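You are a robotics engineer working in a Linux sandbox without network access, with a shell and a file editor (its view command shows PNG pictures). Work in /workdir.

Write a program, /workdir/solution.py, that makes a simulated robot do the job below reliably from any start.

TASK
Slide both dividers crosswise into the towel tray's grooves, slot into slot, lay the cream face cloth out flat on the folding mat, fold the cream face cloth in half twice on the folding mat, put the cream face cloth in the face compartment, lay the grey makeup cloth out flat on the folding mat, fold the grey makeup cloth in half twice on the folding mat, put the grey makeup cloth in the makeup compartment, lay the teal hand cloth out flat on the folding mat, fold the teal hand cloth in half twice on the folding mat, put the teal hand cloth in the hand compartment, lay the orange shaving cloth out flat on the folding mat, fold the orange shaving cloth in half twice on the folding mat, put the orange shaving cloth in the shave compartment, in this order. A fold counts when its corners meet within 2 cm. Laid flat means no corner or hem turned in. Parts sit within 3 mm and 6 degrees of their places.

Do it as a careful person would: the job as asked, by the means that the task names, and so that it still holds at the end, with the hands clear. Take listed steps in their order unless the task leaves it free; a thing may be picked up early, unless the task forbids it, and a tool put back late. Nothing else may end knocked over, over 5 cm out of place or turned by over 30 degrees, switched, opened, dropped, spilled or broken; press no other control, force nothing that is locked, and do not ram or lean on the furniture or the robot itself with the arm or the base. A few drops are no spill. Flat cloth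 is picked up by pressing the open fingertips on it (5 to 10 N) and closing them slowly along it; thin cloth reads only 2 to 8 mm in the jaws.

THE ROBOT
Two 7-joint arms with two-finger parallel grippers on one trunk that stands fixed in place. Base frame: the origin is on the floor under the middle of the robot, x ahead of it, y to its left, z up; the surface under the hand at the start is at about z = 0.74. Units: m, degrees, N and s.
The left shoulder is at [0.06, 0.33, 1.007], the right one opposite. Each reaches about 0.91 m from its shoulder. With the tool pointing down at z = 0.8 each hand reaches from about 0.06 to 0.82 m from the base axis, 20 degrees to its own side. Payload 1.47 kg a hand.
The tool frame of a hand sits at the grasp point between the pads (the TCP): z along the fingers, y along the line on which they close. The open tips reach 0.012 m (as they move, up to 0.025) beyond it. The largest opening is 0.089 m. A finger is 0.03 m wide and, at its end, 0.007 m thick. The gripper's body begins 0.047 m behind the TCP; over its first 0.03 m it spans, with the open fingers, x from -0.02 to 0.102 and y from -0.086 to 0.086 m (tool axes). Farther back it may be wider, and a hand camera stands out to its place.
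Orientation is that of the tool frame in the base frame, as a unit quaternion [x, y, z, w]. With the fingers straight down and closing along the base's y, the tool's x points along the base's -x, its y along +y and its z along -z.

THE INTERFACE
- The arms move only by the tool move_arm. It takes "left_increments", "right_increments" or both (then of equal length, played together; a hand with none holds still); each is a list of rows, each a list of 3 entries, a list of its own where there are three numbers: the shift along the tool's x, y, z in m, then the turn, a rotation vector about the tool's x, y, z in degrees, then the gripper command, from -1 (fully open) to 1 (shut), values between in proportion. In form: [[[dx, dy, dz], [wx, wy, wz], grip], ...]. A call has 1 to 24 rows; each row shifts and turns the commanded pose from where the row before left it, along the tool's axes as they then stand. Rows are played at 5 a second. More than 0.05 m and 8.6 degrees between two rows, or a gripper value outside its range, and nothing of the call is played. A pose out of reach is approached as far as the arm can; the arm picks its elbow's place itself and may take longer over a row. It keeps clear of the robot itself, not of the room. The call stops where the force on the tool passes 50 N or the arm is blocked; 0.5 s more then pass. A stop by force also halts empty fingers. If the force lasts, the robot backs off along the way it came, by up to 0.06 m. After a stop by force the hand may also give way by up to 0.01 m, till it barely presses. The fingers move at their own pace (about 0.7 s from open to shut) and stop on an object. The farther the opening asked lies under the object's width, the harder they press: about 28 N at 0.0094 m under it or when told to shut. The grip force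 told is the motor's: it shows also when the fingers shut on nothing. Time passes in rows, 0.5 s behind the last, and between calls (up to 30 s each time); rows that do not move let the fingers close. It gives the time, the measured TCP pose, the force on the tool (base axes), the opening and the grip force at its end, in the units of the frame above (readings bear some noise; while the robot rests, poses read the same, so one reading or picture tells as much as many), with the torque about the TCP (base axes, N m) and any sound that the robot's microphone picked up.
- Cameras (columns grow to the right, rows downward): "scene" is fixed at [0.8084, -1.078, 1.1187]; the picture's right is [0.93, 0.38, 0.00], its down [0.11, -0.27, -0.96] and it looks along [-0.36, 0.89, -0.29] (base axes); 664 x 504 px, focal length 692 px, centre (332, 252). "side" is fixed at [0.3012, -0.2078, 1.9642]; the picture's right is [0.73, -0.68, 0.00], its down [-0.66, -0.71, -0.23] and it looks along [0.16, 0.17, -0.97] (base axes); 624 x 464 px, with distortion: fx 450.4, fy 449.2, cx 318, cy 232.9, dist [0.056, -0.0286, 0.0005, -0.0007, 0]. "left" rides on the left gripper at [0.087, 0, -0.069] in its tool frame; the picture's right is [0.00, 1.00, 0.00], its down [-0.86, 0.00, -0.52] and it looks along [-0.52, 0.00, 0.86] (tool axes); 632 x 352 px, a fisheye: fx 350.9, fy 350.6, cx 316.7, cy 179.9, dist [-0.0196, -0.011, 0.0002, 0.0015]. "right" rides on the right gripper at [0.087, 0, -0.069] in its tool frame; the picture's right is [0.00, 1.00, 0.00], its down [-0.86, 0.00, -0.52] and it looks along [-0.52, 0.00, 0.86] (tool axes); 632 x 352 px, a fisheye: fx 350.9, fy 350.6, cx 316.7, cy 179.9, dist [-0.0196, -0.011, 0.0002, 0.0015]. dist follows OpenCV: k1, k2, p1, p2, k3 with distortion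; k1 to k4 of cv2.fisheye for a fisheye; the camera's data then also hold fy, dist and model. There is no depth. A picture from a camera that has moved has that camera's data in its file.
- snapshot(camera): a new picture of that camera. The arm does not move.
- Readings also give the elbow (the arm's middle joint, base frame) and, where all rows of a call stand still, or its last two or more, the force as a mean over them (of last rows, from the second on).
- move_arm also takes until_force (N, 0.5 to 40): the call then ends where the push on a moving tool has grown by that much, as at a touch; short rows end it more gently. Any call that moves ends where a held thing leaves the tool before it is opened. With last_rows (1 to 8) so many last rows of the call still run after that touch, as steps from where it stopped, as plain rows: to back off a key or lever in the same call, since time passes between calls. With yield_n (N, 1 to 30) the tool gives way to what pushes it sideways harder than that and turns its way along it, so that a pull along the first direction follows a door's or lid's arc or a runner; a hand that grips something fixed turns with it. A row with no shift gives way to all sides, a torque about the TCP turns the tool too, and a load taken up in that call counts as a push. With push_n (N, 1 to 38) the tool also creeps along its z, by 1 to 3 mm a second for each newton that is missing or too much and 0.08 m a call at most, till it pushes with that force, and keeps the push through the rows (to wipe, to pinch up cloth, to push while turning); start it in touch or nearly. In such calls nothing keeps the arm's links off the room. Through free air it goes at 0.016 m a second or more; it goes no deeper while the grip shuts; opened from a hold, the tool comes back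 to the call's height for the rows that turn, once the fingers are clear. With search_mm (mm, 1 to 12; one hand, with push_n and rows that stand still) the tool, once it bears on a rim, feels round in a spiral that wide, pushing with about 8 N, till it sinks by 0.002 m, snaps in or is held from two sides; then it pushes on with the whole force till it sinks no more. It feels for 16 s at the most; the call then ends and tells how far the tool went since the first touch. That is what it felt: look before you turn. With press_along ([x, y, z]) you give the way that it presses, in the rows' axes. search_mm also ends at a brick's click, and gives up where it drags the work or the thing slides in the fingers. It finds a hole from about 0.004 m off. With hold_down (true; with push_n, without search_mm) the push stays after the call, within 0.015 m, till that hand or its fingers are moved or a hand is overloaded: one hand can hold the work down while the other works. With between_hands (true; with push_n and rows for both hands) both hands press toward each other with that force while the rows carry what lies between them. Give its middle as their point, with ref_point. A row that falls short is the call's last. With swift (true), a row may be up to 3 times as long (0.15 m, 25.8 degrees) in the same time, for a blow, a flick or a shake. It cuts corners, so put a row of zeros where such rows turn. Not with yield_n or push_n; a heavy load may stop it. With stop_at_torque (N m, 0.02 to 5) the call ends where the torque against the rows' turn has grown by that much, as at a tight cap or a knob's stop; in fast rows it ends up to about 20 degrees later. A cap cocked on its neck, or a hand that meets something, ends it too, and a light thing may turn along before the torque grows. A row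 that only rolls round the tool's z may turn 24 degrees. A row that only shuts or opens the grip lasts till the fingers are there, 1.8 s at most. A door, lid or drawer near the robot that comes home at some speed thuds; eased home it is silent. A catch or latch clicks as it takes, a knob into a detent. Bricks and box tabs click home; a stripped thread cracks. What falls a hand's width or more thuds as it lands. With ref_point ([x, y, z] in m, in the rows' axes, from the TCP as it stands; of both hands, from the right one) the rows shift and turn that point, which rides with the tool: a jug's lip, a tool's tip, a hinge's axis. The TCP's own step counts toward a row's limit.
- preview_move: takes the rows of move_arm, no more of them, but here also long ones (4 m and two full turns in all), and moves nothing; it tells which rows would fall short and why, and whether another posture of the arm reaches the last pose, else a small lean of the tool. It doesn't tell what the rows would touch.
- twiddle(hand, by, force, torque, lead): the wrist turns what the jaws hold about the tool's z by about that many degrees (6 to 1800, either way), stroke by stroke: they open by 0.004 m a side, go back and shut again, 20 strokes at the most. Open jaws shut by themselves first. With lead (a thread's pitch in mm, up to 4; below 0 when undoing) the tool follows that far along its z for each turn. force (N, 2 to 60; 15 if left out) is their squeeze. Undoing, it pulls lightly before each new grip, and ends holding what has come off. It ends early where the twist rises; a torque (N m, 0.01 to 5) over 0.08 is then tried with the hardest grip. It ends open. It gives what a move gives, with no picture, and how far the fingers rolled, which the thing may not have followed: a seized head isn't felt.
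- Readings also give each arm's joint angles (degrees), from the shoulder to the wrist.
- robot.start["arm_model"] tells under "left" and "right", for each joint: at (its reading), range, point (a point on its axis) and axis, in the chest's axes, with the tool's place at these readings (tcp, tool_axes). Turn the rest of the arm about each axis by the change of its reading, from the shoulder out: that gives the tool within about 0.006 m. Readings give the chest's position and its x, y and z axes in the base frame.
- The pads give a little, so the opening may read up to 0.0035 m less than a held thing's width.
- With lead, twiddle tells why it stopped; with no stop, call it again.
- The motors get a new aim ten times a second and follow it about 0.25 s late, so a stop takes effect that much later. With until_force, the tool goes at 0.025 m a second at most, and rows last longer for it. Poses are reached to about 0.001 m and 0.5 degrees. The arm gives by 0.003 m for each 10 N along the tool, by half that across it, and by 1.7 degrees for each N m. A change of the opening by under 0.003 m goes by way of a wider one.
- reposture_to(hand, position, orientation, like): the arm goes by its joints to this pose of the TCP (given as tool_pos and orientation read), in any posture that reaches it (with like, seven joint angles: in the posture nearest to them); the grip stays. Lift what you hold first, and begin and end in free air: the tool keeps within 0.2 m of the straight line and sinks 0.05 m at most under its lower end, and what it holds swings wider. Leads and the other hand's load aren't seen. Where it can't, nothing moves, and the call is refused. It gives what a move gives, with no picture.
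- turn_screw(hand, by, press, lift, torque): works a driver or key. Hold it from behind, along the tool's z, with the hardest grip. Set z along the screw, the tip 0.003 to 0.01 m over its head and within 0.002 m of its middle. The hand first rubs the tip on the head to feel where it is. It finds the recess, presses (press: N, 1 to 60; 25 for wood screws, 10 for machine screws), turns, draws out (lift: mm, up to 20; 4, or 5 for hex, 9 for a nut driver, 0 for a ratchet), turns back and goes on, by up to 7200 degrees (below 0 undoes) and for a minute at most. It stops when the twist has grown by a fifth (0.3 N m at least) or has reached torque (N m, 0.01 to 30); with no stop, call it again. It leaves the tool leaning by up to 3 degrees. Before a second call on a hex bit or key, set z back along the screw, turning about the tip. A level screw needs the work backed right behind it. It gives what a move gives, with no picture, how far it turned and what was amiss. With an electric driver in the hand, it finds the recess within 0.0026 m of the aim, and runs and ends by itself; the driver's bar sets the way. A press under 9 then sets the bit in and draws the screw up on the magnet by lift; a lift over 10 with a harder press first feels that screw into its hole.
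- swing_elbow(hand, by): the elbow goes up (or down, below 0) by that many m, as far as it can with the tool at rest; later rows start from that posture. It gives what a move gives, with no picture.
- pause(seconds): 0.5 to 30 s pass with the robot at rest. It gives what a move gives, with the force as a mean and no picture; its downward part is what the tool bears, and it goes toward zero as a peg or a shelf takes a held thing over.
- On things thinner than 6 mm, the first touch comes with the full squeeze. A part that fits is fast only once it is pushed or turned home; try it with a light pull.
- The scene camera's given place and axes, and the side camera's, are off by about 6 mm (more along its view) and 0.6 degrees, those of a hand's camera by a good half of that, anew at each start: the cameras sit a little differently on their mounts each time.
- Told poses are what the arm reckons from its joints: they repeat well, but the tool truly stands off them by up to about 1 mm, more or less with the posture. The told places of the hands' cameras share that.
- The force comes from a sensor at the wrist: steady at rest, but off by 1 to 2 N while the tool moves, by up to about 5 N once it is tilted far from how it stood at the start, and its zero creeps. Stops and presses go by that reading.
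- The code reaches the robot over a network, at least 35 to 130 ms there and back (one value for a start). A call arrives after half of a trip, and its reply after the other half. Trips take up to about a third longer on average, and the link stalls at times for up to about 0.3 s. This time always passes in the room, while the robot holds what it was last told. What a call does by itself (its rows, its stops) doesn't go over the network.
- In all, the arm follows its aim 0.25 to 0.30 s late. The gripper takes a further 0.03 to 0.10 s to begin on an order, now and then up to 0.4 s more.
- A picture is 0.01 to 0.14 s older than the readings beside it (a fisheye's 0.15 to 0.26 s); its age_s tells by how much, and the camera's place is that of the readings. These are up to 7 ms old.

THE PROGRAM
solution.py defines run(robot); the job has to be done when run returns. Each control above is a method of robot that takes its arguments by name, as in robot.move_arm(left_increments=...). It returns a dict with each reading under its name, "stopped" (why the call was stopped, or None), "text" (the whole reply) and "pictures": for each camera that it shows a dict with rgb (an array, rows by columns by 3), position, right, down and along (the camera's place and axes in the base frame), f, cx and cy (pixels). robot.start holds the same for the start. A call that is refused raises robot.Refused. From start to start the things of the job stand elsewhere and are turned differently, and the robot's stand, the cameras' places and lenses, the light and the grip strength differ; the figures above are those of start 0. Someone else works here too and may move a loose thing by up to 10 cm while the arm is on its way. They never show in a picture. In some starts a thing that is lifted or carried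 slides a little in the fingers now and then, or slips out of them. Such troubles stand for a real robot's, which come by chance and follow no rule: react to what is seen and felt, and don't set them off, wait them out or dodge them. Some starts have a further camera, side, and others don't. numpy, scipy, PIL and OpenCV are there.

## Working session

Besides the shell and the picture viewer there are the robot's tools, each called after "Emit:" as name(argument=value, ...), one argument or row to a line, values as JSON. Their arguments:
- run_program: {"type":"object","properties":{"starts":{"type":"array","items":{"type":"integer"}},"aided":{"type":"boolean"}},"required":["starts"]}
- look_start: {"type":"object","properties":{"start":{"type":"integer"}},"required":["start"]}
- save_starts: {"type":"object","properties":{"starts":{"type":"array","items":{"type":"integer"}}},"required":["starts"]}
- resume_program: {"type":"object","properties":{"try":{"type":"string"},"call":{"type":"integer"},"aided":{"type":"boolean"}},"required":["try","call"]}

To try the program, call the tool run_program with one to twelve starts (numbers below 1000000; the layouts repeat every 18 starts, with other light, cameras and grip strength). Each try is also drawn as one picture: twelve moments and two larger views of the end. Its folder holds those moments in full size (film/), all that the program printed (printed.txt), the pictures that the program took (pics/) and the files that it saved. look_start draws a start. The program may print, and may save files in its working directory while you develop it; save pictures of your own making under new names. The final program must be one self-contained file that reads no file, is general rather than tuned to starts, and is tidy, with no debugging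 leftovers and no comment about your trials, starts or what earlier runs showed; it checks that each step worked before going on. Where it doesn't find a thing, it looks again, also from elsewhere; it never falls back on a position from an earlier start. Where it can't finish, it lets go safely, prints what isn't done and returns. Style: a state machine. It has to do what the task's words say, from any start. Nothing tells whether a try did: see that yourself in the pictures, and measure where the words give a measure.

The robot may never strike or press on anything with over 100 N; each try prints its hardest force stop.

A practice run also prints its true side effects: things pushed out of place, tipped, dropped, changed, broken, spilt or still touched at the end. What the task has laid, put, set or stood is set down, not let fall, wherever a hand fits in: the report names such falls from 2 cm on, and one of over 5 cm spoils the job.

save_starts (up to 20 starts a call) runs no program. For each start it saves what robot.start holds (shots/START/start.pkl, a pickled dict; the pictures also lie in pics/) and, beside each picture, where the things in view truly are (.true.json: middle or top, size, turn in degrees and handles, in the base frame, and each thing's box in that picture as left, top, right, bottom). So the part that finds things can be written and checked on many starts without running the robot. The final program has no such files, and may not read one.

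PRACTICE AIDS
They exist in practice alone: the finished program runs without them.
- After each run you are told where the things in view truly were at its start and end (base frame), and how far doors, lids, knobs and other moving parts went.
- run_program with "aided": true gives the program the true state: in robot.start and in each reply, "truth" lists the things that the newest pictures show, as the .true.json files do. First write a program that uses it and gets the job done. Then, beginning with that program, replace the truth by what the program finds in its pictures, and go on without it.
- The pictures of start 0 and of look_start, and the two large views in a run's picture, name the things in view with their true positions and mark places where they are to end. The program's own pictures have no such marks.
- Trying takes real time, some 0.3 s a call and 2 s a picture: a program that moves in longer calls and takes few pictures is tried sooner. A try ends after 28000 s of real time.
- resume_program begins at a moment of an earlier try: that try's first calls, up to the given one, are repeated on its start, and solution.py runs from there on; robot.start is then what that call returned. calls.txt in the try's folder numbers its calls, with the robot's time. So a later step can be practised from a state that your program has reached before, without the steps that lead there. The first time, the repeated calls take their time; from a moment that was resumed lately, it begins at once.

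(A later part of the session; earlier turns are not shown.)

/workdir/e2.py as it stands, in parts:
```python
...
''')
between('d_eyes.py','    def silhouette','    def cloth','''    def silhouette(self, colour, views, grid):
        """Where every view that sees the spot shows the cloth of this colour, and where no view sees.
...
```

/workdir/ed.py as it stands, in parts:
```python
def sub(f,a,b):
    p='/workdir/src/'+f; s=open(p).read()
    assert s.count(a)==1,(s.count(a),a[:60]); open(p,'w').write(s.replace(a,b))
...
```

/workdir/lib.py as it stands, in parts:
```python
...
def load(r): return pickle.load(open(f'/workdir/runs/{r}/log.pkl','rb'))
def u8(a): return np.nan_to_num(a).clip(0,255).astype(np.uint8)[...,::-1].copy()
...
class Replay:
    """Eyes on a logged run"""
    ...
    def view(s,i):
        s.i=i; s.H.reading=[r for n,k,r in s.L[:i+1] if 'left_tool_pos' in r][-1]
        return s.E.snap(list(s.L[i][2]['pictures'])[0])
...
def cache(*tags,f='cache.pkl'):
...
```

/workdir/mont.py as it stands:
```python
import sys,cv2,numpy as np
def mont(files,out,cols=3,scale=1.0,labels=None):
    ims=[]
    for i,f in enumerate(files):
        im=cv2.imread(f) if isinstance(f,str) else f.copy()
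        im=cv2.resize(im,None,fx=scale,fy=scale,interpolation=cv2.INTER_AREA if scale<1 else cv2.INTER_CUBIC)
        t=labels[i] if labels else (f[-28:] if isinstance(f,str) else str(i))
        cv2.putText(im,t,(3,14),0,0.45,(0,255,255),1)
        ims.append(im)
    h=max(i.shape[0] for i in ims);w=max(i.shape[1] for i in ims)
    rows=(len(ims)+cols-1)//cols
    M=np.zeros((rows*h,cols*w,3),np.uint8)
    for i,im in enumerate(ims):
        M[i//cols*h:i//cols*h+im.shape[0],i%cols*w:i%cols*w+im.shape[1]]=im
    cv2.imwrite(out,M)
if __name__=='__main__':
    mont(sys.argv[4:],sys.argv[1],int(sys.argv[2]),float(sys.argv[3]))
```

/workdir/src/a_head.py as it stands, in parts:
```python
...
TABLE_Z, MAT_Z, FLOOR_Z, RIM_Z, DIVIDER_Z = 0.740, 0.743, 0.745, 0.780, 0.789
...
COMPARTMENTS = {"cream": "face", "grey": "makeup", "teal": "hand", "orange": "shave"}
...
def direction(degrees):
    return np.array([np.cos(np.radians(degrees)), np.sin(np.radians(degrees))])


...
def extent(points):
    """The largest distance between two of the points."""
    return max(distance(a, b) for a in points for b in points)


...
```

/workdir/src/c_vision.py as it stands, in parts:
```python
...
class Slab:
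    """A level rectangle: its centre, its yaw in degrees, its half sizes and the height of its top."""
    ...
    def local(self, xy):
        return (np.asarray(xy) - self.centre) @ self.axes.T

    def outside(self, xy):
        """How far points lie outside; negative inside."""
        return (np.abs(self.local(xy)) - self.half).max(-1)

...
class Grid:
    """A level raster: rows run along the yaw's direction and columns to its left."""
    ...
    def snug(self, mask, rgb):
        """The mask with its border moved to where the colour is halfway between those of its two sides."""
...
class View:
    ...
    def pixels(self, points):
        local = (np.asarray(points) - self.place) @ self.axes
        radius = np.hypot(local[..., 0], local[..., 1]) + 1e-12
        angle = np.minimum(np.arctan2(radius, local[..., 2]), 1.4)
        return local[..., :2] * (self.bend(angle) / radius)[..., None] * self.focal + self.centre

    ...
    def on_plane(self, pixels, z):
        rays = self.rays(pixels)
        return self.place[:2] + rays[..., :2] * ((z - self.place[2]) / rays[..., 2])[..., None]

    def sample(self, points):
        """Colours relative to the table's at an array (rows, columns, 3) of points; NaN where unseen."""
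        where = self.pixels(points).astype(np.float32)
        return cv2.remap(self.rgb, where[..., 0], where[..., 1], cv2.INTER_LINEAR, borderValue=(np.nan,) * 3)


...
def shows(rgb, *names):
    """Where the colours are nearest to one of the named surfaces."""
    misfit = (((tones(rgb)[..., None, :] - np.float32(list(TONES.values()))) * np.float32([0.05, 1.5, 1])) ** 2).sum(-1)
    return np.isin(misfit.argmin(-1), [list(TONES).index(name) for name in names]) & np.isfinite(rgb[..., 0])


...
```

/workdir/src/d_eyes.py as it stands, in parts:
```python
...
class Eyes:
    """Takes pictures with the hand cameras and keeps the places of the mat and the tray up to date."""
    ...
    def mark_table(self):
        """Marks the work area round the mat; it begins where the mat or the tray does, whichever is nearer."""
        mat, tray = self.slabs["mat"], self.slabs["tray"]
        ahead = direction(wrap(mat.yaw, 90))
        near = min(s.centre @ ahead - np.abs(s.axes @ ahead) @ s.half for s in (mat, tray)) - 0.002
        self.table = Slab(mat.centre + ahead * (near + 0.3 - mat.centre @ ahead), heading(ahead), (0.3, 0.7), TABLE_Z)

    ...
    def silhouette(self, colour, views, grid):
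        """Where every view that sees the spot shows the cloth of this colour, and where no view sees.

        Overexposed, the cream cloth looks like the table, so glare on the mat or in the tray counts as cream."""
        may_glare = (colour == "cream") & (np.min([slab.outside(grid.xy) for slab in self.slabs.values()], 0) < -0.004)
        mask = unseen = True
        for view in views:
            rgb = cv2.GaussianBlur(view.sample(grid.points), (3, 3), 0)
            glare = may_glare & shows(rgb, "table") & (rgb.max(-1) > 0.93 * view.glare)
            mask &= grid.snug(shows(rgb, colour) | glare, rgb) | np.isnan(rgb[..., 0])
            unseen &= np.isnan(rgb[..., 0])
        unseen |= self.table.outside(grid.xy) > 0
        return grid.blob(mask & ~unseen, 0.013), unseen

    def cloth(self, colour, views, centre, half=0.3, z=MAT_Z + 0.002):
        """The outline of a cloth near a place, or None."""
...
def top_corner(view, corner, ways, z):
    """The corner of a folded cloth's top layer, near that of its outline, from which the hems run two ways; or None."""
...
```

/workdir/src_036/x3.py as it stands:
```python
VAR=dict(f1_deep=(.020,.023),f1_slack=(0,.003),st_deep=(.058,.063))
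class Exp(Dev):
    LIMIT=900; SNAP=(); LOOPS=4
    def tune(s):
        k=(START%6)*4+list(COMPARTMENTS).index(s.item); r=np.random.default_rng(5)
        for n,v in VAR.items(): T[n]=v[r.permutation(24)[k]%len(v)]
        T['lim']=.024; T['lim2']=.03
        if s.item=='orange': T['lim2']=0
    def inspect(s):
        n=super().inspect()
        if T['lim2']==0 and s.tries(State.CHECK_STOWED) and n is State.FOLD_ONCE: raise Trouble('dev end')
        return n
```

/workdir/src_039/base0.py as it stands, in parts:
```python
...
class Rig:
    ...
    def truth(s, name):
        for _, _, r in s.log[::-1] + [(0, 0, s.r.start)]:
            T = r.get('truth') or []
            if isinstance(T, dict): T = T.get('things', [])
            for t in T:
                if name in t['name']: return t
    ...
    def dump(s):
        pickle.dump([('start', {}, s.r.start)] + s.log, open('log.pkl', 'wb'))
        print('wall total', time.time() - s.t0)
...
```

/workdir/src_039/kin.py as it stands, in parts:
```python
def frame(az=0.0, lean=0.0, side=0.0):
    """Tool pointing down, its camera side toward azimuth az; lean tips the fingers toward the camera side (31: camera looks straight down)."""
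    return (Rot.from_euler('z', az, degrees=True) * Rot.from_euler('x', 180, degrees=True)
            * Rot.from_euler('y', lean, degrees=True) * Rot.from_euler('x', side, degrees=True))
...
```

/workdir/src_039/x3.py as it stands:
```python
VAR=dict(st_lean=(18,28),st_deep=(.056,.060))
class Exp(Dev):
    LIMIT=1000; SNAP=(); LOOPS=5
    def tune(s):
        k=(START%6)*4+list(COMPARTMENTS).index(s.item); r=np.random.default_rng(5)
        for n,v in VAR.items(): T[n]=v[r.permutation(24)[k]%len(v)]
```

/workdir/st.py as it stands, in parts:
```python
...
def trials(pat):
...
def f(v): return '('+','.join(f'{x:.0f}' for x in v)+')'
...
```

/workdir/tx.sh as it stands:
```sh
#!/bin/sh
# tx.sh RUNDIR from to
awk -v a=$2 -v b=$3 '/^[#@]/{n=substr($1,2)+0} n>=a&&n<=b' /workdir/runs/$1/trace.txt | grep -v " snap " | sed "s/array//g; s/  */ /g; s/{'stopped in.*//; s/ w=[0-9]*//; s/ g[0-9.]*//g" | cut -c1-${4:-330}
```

```bash
cd /workdir && cat > t33.py <<'E'
from st import *
rows=[]
for pat in sys.argv[1:]:
  for t in trials(pat):
    S=t['S']; o=[1,0,3,2]
    if 'tray' in S and S['tray']['a'][1]:
        tips=np.array(S['tray']['a'][0])*1e3; c=S['tray']['c'][o][:,:2]; c=c-c[3]; g=np.array(S['gaps']['a'][0])*1e3
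        e0=extent([np.zeros(2),*tips]); H=np.array([tips[:,0].min(),min(0,tips[2,1]-g[0,1]-2)]); e1=extent([np.zeros(2),H,*tips])
        rows.append((extent(c),e0,e1,t['run'][1:3]+t['run'][-2:]+t['item'][:2],S['tray']['call'],c,tips,g))
for r in sorted(rows,key=lambda r:r[0]):
    if r[0]>16.5 or r[2]>17.5: print(f'{r[3]} {r[4]} true {r[0]:.0f} old {r[1]:.0f} new {r[2]:.0f}',''.join(map(f,r[5][:3])),'tips',''.join(map(f,r[6])),'g',f(r[7][0]))
print(len(rows))
E
python t33.py 038 039 040
```

```text
4061cr 276 true 13 old 12 new 23 (-4,4)(0,13)(1,12) tips (1,12)(1,12)(-3,2) g (-1,11)
3841or 413 true 15 old 15 new 23 (-8,6)(-7,13)(1,11) tips (-6,13)(-7,13)(-10,6) g (-3,13)
3944gr 217 true 16 old 17 new 30 (-8,1)(-1,15)(-1,8) tips (3,13)(2,13)(-4,-3) g (0,12)
3944te 344 true 16 old 16 new 25 (-8,1)(-1,15)(-2,11) tips (1,14)(-0,13)(-8,0) g (-1,8)
3836te 329 true 16 old 14 new 25 (-15,1)(-11,12)(-6,11) tips (-9,11)(-9,11)(-14,-1) g (4,10)
3944cr 153 true 16 old 16 new 27 (-12,-4)(-5,10)(-1,8) tips (-4,9)(-4,9)(-11,-6) g (7,9)
4067te 292 true 17 old 16 new 16 (2,3)(5,9)(5,16) tips (6,15)(6,15)(5,14) g (1,6)
3946gr 257 true 17 old 16 new 27 (-8,0)(-2,13)(3,13) tips (-2,13)(-2,12)(-8,-2) g (1,10)
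3840cr 176 true 17 old 18 new 27 (5,5)(8,15)(11,13) tips (11,12)(11,12)(1,-3) g (-4,8)
4061or 569 true 17 old 11 new 11 (-2,4)(6,16)(1,13) tips (2,11)(2,11)(1,10) g (-1,8)
3943cr 190 true 17 old 15 new 15 (-5,-2)(-3,15)(-1,9) tips (3,14)(2,14)(2,14) g (-9,10)
4060gr 283 true 17 old 17 new 22 (1,8)(-3,17)(-7,10) tips (-3,17)(-3,16)(-8,7) g (-4,9)
4058te 298 true 18 old 14 new 26 (-14,0)(-10,12)(-1,12) tips (-6,11)(-7,11)(-13,-2) g (1,10)
4067gr 227 true 18 old 14 new 14 (4,-3)(9,14)(2,13) tips (3,14)(2,13)(1,12) g (6,9)
3840te 304 true 18 old 21 new 28 (8,5)(11,14)(12,13) tips (15,13)(14,12)(1,-2) g (-5,7)
3838cr 155 true 18 old 12 new 13 (-10,-4)(-5,13)(4,7) tips (-3,12)(-4,11)(-4,10) g (-3,10)
4053or 336 true 18 old 19 new 29 (-6,0)(-1,10)(2,16) tips (4,15)(4,14)(-5,-2) g (2,8)
4058or 360 true 18 old 18 new 21 (-2,6)(3,18)(-2,10) tips (7,17)(6,16)(2,7) g (-4,9)
4061cr 126 true 19 old 20 new 33 (3,8)(11,15)(8,13) tips (13,13)(8,11)(-0,-2) g (4,13)
4060cr 211 true 19 old 17 new 19 (18,5)(7,16)(1,11) tips (7,15)(2,11)(0,9) g (-1,10)
3837gr 203 true 19 old 15 new 15 (-10,-3)(-7,13)(0,13) tips (-7,13)(-8,13)(-8,13) g (0,8)
4061te 502 true 19 old 14 new 15 (7,10)(6,18)(0,14) tips (2,14)(1,14)(0,13) g (-0,11)
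4061gr 378 true 20 old 21 new 31 (4,6)(6,19)(-2,7) tips (7,20)(6,20)(-2,5) g (-1,13)
3943te 372 true 20 old 18 new 18 (16,12)(6,19)(5,17) tips (6,16)(6,16)(5,15) g (-5,9)
4053te 260 true 20 old 13 new 22 (-11,-4)(-7,6)(1,12) tips (3,11)(-7,4)(-8,4) g (1,9)
3837cr 131 true 22 old 17 new 25 (-17,-1)(-7,10)(0,13) tips (-7,10)(-7,10)(-17,-2) g (9,9)
4053gr 199 true 24 old 16 new 24 (-11,-4)(-8,6)(3,15) tips (5,12)(-7,4)(-8,3) g (0,10)
4060or 471 true 26 old 23 new 23 (21,15)(1,23)(3,23) tips (6,23)(5,22)(4,19) g (-16,6)
3841te 321 true 28 old 16 new 28 (27,0)(7,15)(-1,4) tips (9,14)(8,13)(-1,2) g (5,12)
3841cr 137 true 51 old 8 new 13 (45,-2)(-3,9)(-5,8) tips (-3,7)(-4,6)(-5,5) g (-2,9)
69
```

```bash
cd /workdir && cat > t34.py <<'E'
from st import *
import re
ims=[];labs=[];RR={}
for pat in sys.argv[2:]:
  for t in trials(pat):
    S=t['S']; o=[1,0,3,2]
    if 'tray' not in S or not S['tray']['a'][1]: continue
    name=t['run'][1:3]+t['run'][-2:]+t['item'][:2]+str(S['tray']['call'])
    if not re.search(sys.argv[1],name): continue
    if t['run'] not in RR: RR={t['run']:Replay(t['run'])}
    R=RR[t['run']]; i=S['tray']['call']; v=R.view(i); m=np.array(R.truth(i,'folding mat')['top']); c=S['tray']['c'][o]/1e3+m
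    g=Grid(c[3,:2]+(.015,-.012),.04,FLOOR_Z+.018,.00025); im=v.sample(g.points); im=u8(im/np.nanpercentile(im,99)*250)
    for p,col in zip(c,((255,0,0),(0,255,0),(0,255,255),(0,0,255))):
        q=(g.frame.local(v.on_plane(v.pixels(p),FLOOR_Z+.018))+.04)/.00025; cv2.circle(im,(int(q[1]),int(q[0])),3,col,-1)
    ims.append(im[::-1,::-1].copy()); labs.append(name)
mont(ims,'v/a.png',4,1.0,labs)
E
python t34.py "4053gr|4053te|3943te|4061te|4060cr|4051gr|4061or|4067gr|4058te|4053cr|4067or|4060te" 039 040
```

```text
(no output)
```

View /workdir/v/a.png

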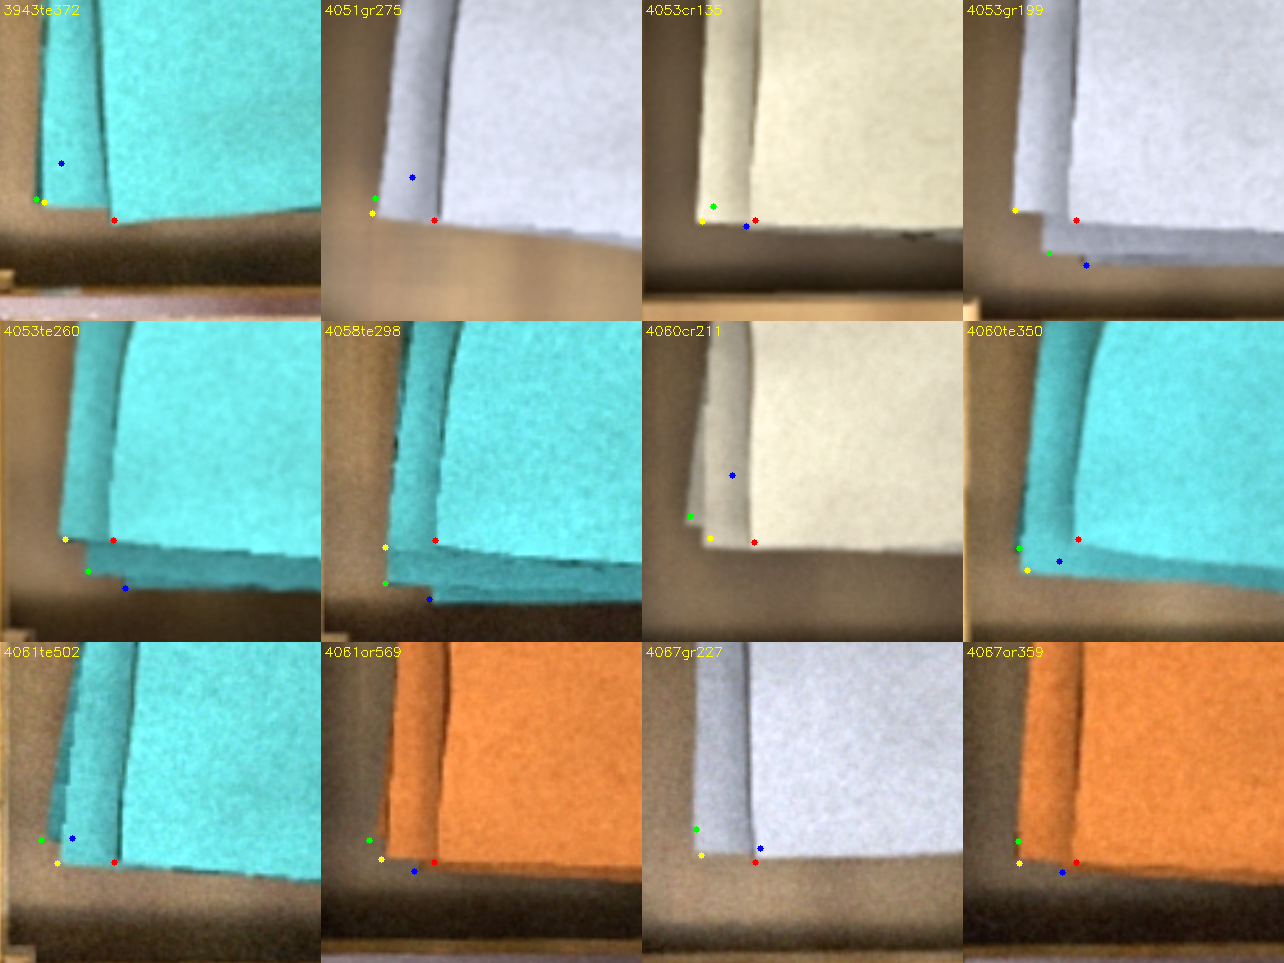

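```bash
cd /workdir && ./tx.sh 040_start3151 29 38 200; python - <<'E'
import pickle
L=pickle.load(open('runs/040_start3151/log.pkl','rb'))
print(L[34][2]['stopped'])
E
grep -hE "until_force=6" runs/0[34][089]*/trace.txt | sed -E 's/.*F\[[^,]*,[^,]*,([^]]*)\].*/\1/' | sort -n | awk '{a[NR]=$1} END{print a[1],a[int(NR/2)],a[NR-2],a[NR-1],a[NR],NR}'
```

```text
#29 move t=49.0 r=22 until_force=7 R[0.43,-0.2948,0.8289] F[0.2,-0.6,-0.4] w0.0052 
 . dip True [0.09 0.04 0. ] | [ 0.5 -0.5 34.5] yaw-90.0 tilt5 trayyaw-90.0
#30 move t=53.6 r=20 until_force=12 R[0.429,-0.2983,0.8141] F[-2.2,-0.1,-0.4] w0.0048 
 . level [-2.2 -0.1 -0.4] [0.09 0.09 0. ] | [ 0.5 -0.5 20.5] yaw-90.0 tilt0 trayyaw-90.0
#31 move t=55.5 r=5 until_force=8 R[0.4308,-0.2985,0.794] F[0.2,-0.1,0.0] w0.0048 stopped in row 5 (right hand): the force on the tool changed by as much as was asked; the 
 . down 0.0014 [ 0.2 -0.1 0. ] | [ 0.5 -0.5 0.5] yaw-90.0 tilt0 trayyaw-90.0
#32 move t=56.5 r=1 R[0.4306,-0.2984,0.794] F[-0.2,-0.1,0.0] w0.02 
@32 t=56 short INSERT_DIVIDER -> SEAT_DIVIDER [ 0.5 0.5 -0.5] yaw-90.0 tilt0 trayyaw-90.0
#33 move t=58.3 r=6 R[0.4292,-0.4086,0.8489] F[0.4,0.3,0.2] w0.0 
#34 move t=60.7 r=9 until_force=6 R[0.4305,-0.4088,0.8143] F[-0.1,-0.3,1.6] w0.0 stopped in row 9 (right hand): the force on the tool passed its limit at 50 N (the reading {'stops so far': '1, the har
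#35 move t=62.7 r=7 R[0.4317,-0.1873,0.8483] F[-0.2,0.1,0.1] w0.0 {'stops so far': '1, the hardest at 50 N'}
#36 move t=65.1 r=9 until_force=6 R[0.4318,-0.1888,0.8142] F[-0.1,-0.8,1.4] w0.0 stopped in row 9 (right hand): the force on the tool changed by as much as was asked; the {'stops so far': '1, the hard
 . seat [0.001 0.0009] | [ 0.5 -0.5 -0.5] yaw-90.0 tilt0 trayyaw-90.0
#37 move t=67.5 r=9 swift=True R[0.4055,-0.2917,1.0513] F[0.0,-0.4,0.1] w0.0888 {'stops so far': '1, the hardest at 50 N'}
 . sits [0.2714 0.2849] [0 0] | [ 0.5 -0.5 -0.5] yaw-90.0 tilt0 trayyaw-90.0
@38 t=68 short SEAT_DIVIDER -> NEXT_ITEM [ 0.5 -0.5 -0.5] yaw-90.0 tilt0 trayyaw-90.0
@38 t=68 short NEXT_ITEM -> TAKE_DIVIDER [ 0.5 -0.5 -0.5] yaw-90.0 tilt0 trayyaw-90.0
stopped in row 9 (right hand): the force on the tool passed its limit at 50 N (the readings are from after the stop); the commanded pose is now the measured one
-0.2 0.6 1.6 1.7 4.7 72
```

```bash
cd /workdir && cat > mk2.py <<'E'
from st import *
out=[];RR={}
for pat in sys.argv[1:]:
  for t in trials(pat):
    S=t['S']; o=[1,0,3,2]
    if 'tray' not in S: continue
    if t['run'] not in RR: RR={t['run']:Replay(t['run'])}
    R=RR[t['run']]; R.E.mark_table(); i=S['tray']['call']; v=R.view(i); m=np.array(R.truth(i,'folding mat')['top']); c=S['tray']['c'][o]/1e3+m
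    tr=R.truth(i,'towel tray'); E=Eyes.__new__(Eyes)
    out.append(dict(name=t['run'][1:3]+t['run'][-2:]+t['item'][:2]+str(i),item=t['item'],tag='tray',c=c,views=[v.__dict__],slabs={k:(s.centre if k=='mat' else tr['centre'][:2],s.yaw,s.half,s.z) for k,s in R.E.slabs.items()}))
pickle.dump(out,open('cache2.pkl','wb')); print(len(out))
E
python mk2.py 038 039 040; cat > t35.py <<'E'
from lib import *
from st import f
C=cache('tray',f='cache2.pkl'); snug0=Grid.snug
def chroma(self,mask,rgb): return snug0(self,mask,rgb/rgb.mean(-1,keepdims=True))
def half(self,mask,rgb): return snug0(self,mask,rgb/rgb.mean(-1,keepdims=True)**.7)
for nm,fn in (('snug',snug0),('none',lambda s,m,r:m),('chroma',chroma),('half',half)):
    Grid.snug=fn; er={k:[] for k in COMPARTMENTS}; te=[]
    for o in C:
        E=Eyes.__new__(Eyes); E.slabs={k:Slab(*v) for k,v in o['slabs'].items()}; E.mark_table(); v=o['views'][0]; c=o['c'][:,:2]
        cl=E.cloth(o['item'],[v],c[3],.14,FLOOR_Z+.012); tips=cl.tips(0); top=top_corner(v,tips[1],(direction(0),direction(-90)),FLOOR_Z+.022)
        if top is None: continue
        p=cl.points-top; p=p[(p[:,0]<.012)&(p[:,1]>-.012)]; c=c-c[3]
        er[o['item']].append((p[:,0].min()-c[:,0].min(),p[:,1].max()-c[:,1].max()))
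    print(nm,*[k[:2]+f(np.mean(e,0)*1e4)+f(np.std(e,0)*1e4) for k,e in er.items()])
E
python t35.py
```

```text
69
snug cr(9,-12)(22,7) gr(8,-5)(24,8) te(3,-17)(8,36) or(11,-10)(20,14)
none cr(4,-4)(22,8) gr(6,-9)(15,8) te(5,-14)(9,18) or(4,-9)(14,12)
chroma cr(1,-5)(20,6) gr(-2,1)(17,10) te(-2,-6)(9,14) or(-5,-1)(27,10)
half cr(6,-11)(22,7) gr(0,-3)(16,9) te(-1,-4)(8,9) or(4,-5)(15,11)
```

```bash
cd /workdir && python - <<'E'
from ed import *
sub('d_eyes.py','''        Overexposed, the cream cloth looks like the table, so glare on the mat or in the tray counts as cream."""
''','''        Overexposed, the cream cloth looks like the table, so glare on the mat or in the tray counts as cream.
        In the tray the lower layers lie in shadow, so brightness counts for little there."""
        evening = 0.8 if self.slabs["tray"].outside(grid.frame.centre) < 0 else 0
''')
sub('d_eyes.py','''            mask &= grid.snug(shows(rgb, colour) | glare, rgb) | np.isnan(rgb[..., 0])
''','''            evened = rgb / rgb.mean(-1, keepdims=True) ** evening
            mask &= grid.snug(shows(rgb, colour) | glare, evened) | np.isnan(rgb[..., 0])
''')
E
cat > t35.py <<'E'
from lib import *
from st import f
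C=cache('tray',f='cache2.pkl'); rows=[]
for o in C:
    E=Eyes.__new__(Eyes); E.slabs={k:Slab(*v) for k,v in o['slabs'].items()}; E.mark_table(); v=o['views'][0]; c=o['c'][:,:2]
    cl=E.cloth(o['item'],[v],c[3],.14,FLOOR_Z+.012); tips=cl.tips(0); top=top_corner(v,tips[1],(direction(0),direction(-90)),FLOOR_Z+.022)
    if top is None: print('none',o['name']); continue
    t=(np.array(tips)-top)*1e3; P=np.vstack([t,[0,0]]); c=(c-c[3])*1e3
    rows.append((extent(c),extent(P),np.linalg.norm(np.ptp(P,axis=0)),extent([*P,(t[:,0].min(),-2),(0,t[:,1].max())]),o['name'],c,t))
for r in sorted(rows,key=lambda r:r[0]):
    if r[0]>17.5 or r[2]>17: print(r[4],*[f'{x:.1f}' for x in r[:4]],''.join(map(f,r[5][:3])),'tips',''.join(map(f,r[6])))
A=np.array([r[:4] for r in rows if r[0]<27]); print(len(A),(A[:,1:]-A[:,:1]).mean(0),(A[:,1:]-A[:,:1]).std(0))
E
python t35.py
```

```text
4051te470 15.6 16.4 17.1 18.4 (-13,1)(-8,10)(-12,10) tips (-12,10)(-13,10)(-14,9)
3944gr217 15.7 17.3 17.3 17.3 (-8,1)(-1,15)(-1,8) tips (3,13)(3,13)(-5,-2)
3944cr153 16.3 17.1 18.3 18.3 (-12,-4)(-5,10)(-1,8) tips (-2,9)(-3,9)(-11,-6)
4060or542 16.5 17.0 17.0 18.8 (3,4)(4,16)(0,15) tips (6,16)(1,14)(1,13)
3840cr176 17.0 18.3 18.8 18.3 (5,5)(8,15)(11,13) tips (11,13)(10,13)(1,-2)
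4060gr283 17.3 17.9 19.2 21.1 (1,8)(-3,17)(-7,10) tips (-2,18)(-3,17)(-7,8)
4058te298 17.7 14.2 18.4 18.7 (-14,0)(-10,12)(-1,12) tips (-7,11)(-8,11)(-13,-2)
4067gr227 17.7 14.5 14.5 16.3 (4,-3)(9,14)(2,13) tips (3,14)(2,13)(1,12)
3838cr155 17.8 11.9 12.3 14.2 (-10,-4)(-5,13)(4,7) tips (-2,12)(-3,11)(-4,11)
3840te304 17.8 21.6 21.6 21.6 (8,5)(11,14)(12,13) tips (13,13)(12,13)(-0,-4)
4053or336 17.9 18.7 18.7 19.4 (-6,0)(-1,10)(2,16) tips (4,15)(4,15)(-5,-1)
4058or360 18.2 18.2 18.3 20.1 (-2,6)(3,18)(-2,10) tips (7,17)(6,16)(-0,6)
4061cr126 18.6 21.2 21.2 21.2 (3,8)(11,15)(8,13) tips (13,13)(8,10)(-0,-3)
4060cr211 18.7 17.0 17.0 18.7 (18,5)(7,16)(1,11) tips (7,15)(1,10)(0,10)
3837gr203 18.9 15.0 15.4 17.1 (-10,-3)(-7,13)(0,13) tips (-7,13)(-8,13)(-8,13)
4061te502 19.0 19.0 19.0 20.8 (7,10)(6,18)(0,14) tips (8,17)(1,14)(0,12)
4061gr378 19.9 21.1 21.9 23.7 (4,6)(6,19)(-2,7) tips (7,20)(7,19)(-2,4)
3943te372 20.0 19.6 19.6 21.0 (16,12)(6,19)(5,17) tips (7,18)(6,18)(5,16)
4053te260 20.0 22.3 22.3 22.3 (-11,-4)(-7,6)(1,12) tips (3,11)(-7,4)(-11,-6)
3837cr131 22.0 17.3 21.1 21.1 (-17,-1)(-7,10)(0,13) tips (-7,10)(-7,10)(-17,-2)
4053gr199 23.6 14.2 17.4 18.9 (-11,-4)(-8,6)(3,15) tips (4,13)(-6,5)(-7,4)
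4060or471 25.8 23.1 23.1 24.7 (21,15)(1,23)(3,23) tips (5,22)(5,22)(3,20)
3841te321 28.3 16.1 16.4 18.1 (27,0)(7,15)(-1,4) tips (9,13)(8,13)(-0,3)
3841cr137 51.0 6.0 6.0 7.9 (45,-2)(-3,9)(-5,8) tips (1,6)(1,6)(1,5)
67 [-0.992 -0.553  0.881] [2.159 2.005 1.782]
```

```bash
cd /workdir; cat b.sh; wc -l src/*; cat src/a_head.py; cat src/x3.py
```

```text
#!/bin/sh
cd /workdir; if [ -n "$1" ]; then cat src/[a-z]_*.py src/dev.py src/q.py src/$1.py > solution.py; else cat src/[a-z]_*.py > solution.py; fi; python lint.py
    91 src/a_head.py
   242 src/b_motion.py
    64 src/base0.py
   205 src/c_vision.py
   197 src/d_eyes.py
    32 src/dev.py
    66 src/e_outline.py
   789 src/g_job.py
    43 src/kin.py
    12 src/p1.py
    34 src/p2.py
    65 src/p3.py
    38 src/p4.py
    24 src/p5.py
    42 src/p6.py
    19 src/p7.py
    22 src/p8.py
    44 src/q.py
     3 src/x1.py
    17 src/x2.py
     6 src/x3.py
     5 src/x4.py
  2060 total
"""Fits the two dividers into the towel tray, then lays out, folds and stows the four cloths."""
import re
from collections import Counter
from contextlib import suppress
from enum import Enum, auto

import cv2
import numpy as np
from scipy import ndimage, optimize
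from scipy.spatial.transform import Rotation

HANDS = ("left", "right")
SIDE = {"left": 1, "right": -1}
FULL_OPEN, ARM_LENGTH, FOLDED_LENGTH, HAND_LENGTH = 0.089, 0.711, 0.215, 0.272
TABLE_Z, MAT_Z, FLOOR_Z, RIM_Z, DIVIDER_Z = 0.740, 0.743, 0.745, 0.780, 0.789
CLEAR_Z = 0.85
CAMERA_FROM_TIPS = (0.087, 0.0, -0.081)
SLABS = {"mat": ((0.1495, 0.1845), MAT_Z), "tray": ((0.1865, 0.1765), RIM_Z)}
SURFACES = {"mat": ("mat",), "tray": ("tray", "wall")}
DIVIDERS = {"short": 0.334, "long": 0.354}
DIVIDER_HEIGHT, GRIP_DEPTH = 0.045, 0.021
GRIP_OFFSET = {"short": 0.0, "long": 0.025}
DIP_OFFSETS = ((-0.003, 0.0), (-0.0035, -0.0015), (-0.0035, 0.0015), (-0.001, 0.0), (-0.0055, 0.0))
CLOTH_SIDE, CORNER_GAP = 0.255, 0.019
COMPARTMENTS = {"cream": "face", "grey": "makeup", "teal": "hand", "orange": "shave"}

# For each fold: how deep the hem is taken, how far beyond the fingertips it lies once smoothed out,
# and how far to the side it is laid to make up for the shift of the upper layers in the next step.
HALF_DEPTH, HALF_OVERHANG, HALF_LEAD = 0.022, 0.0085, 0.009
QUARTER_DEPTH, QUARTER_OVERHANG, QUARTER_LEAD = 0.0345, 0.023, -0.006
STOW_DEPTH, STOW_LEAN = 0.059, 27

# Colours relative to the table: log brightness, red over green, yellow over blue.
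TONES = {
    "table": (-0.10, 0.00, 0.00), "mat": (-0.80, -0.11, -0.28), "tray": (-0.45, 0.22, 0.45),
    "cream": (-0.10, 0.03, 0.115), "grey": (-0.50, -0.025, -0.135), "teal": (-0.55, -0.67, -0.41),
    "orange": (-0.75, 0.55, 0.80), "wall": (-1.30, 0.37, 0.79), "divider": (-1.30, 0.19, 0.06),
}


class Trouble(Exception):
    """A step that cannot be completed."""


class Interrupted(Exception):
    """A move that ended early, as when a held thing slips out."""


def unit(v):
    v = np.asarray(v, float)
    return v / (np.linalg.norm(v) + 1e-12)


def heading(v):
    return float(np.degrees(np.arctan2(v[1], v[0])))


def direction(degrees):
    return np.array([np.cos(np.radians(degrees)), np.sin(np.radians(degrees))])


def left_of(v):
    return np.array([-v[1], v[0]])


def wrap(degrees, period=360.0):
    return (degrees + period / 2) % period - period / 2


def distance(a, b):
    return float(np.linalg.norm(np.asarray(a) - np.asarray(b)))


def extent(points):
    """The largest distance between two of the points."""
    return max(distance(a, b) for a in points for b in points)


def meeting(a, way_a, b, way_b):
    """Where two lines, each given by a point and a direction, cross."""
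    return a + way_a * ((b - a) @ left_of(way_b)) / (way_a @ left_of(way_b) + 1e-9)


def lifted(xy, z):
    return np.concatenate([xy, np.full(np.shape(xy)[:-1] + (1,), z)], -1)


def other(hand):
    return "right" if hand == "left" else "left"


VAR=dict()
class Exp(Dev):
    LIMIT=1300; SNAP=(); LOOPS=9
    def tune(s):
        k=(START%6)*4+list(COMPARTMENTS).index(s.item); r=np.random.default_rng(5)
        for n,v in VAR.items(): T[n]=globals()[n]=v[r.permutation(24)[k]%len(v)]
```

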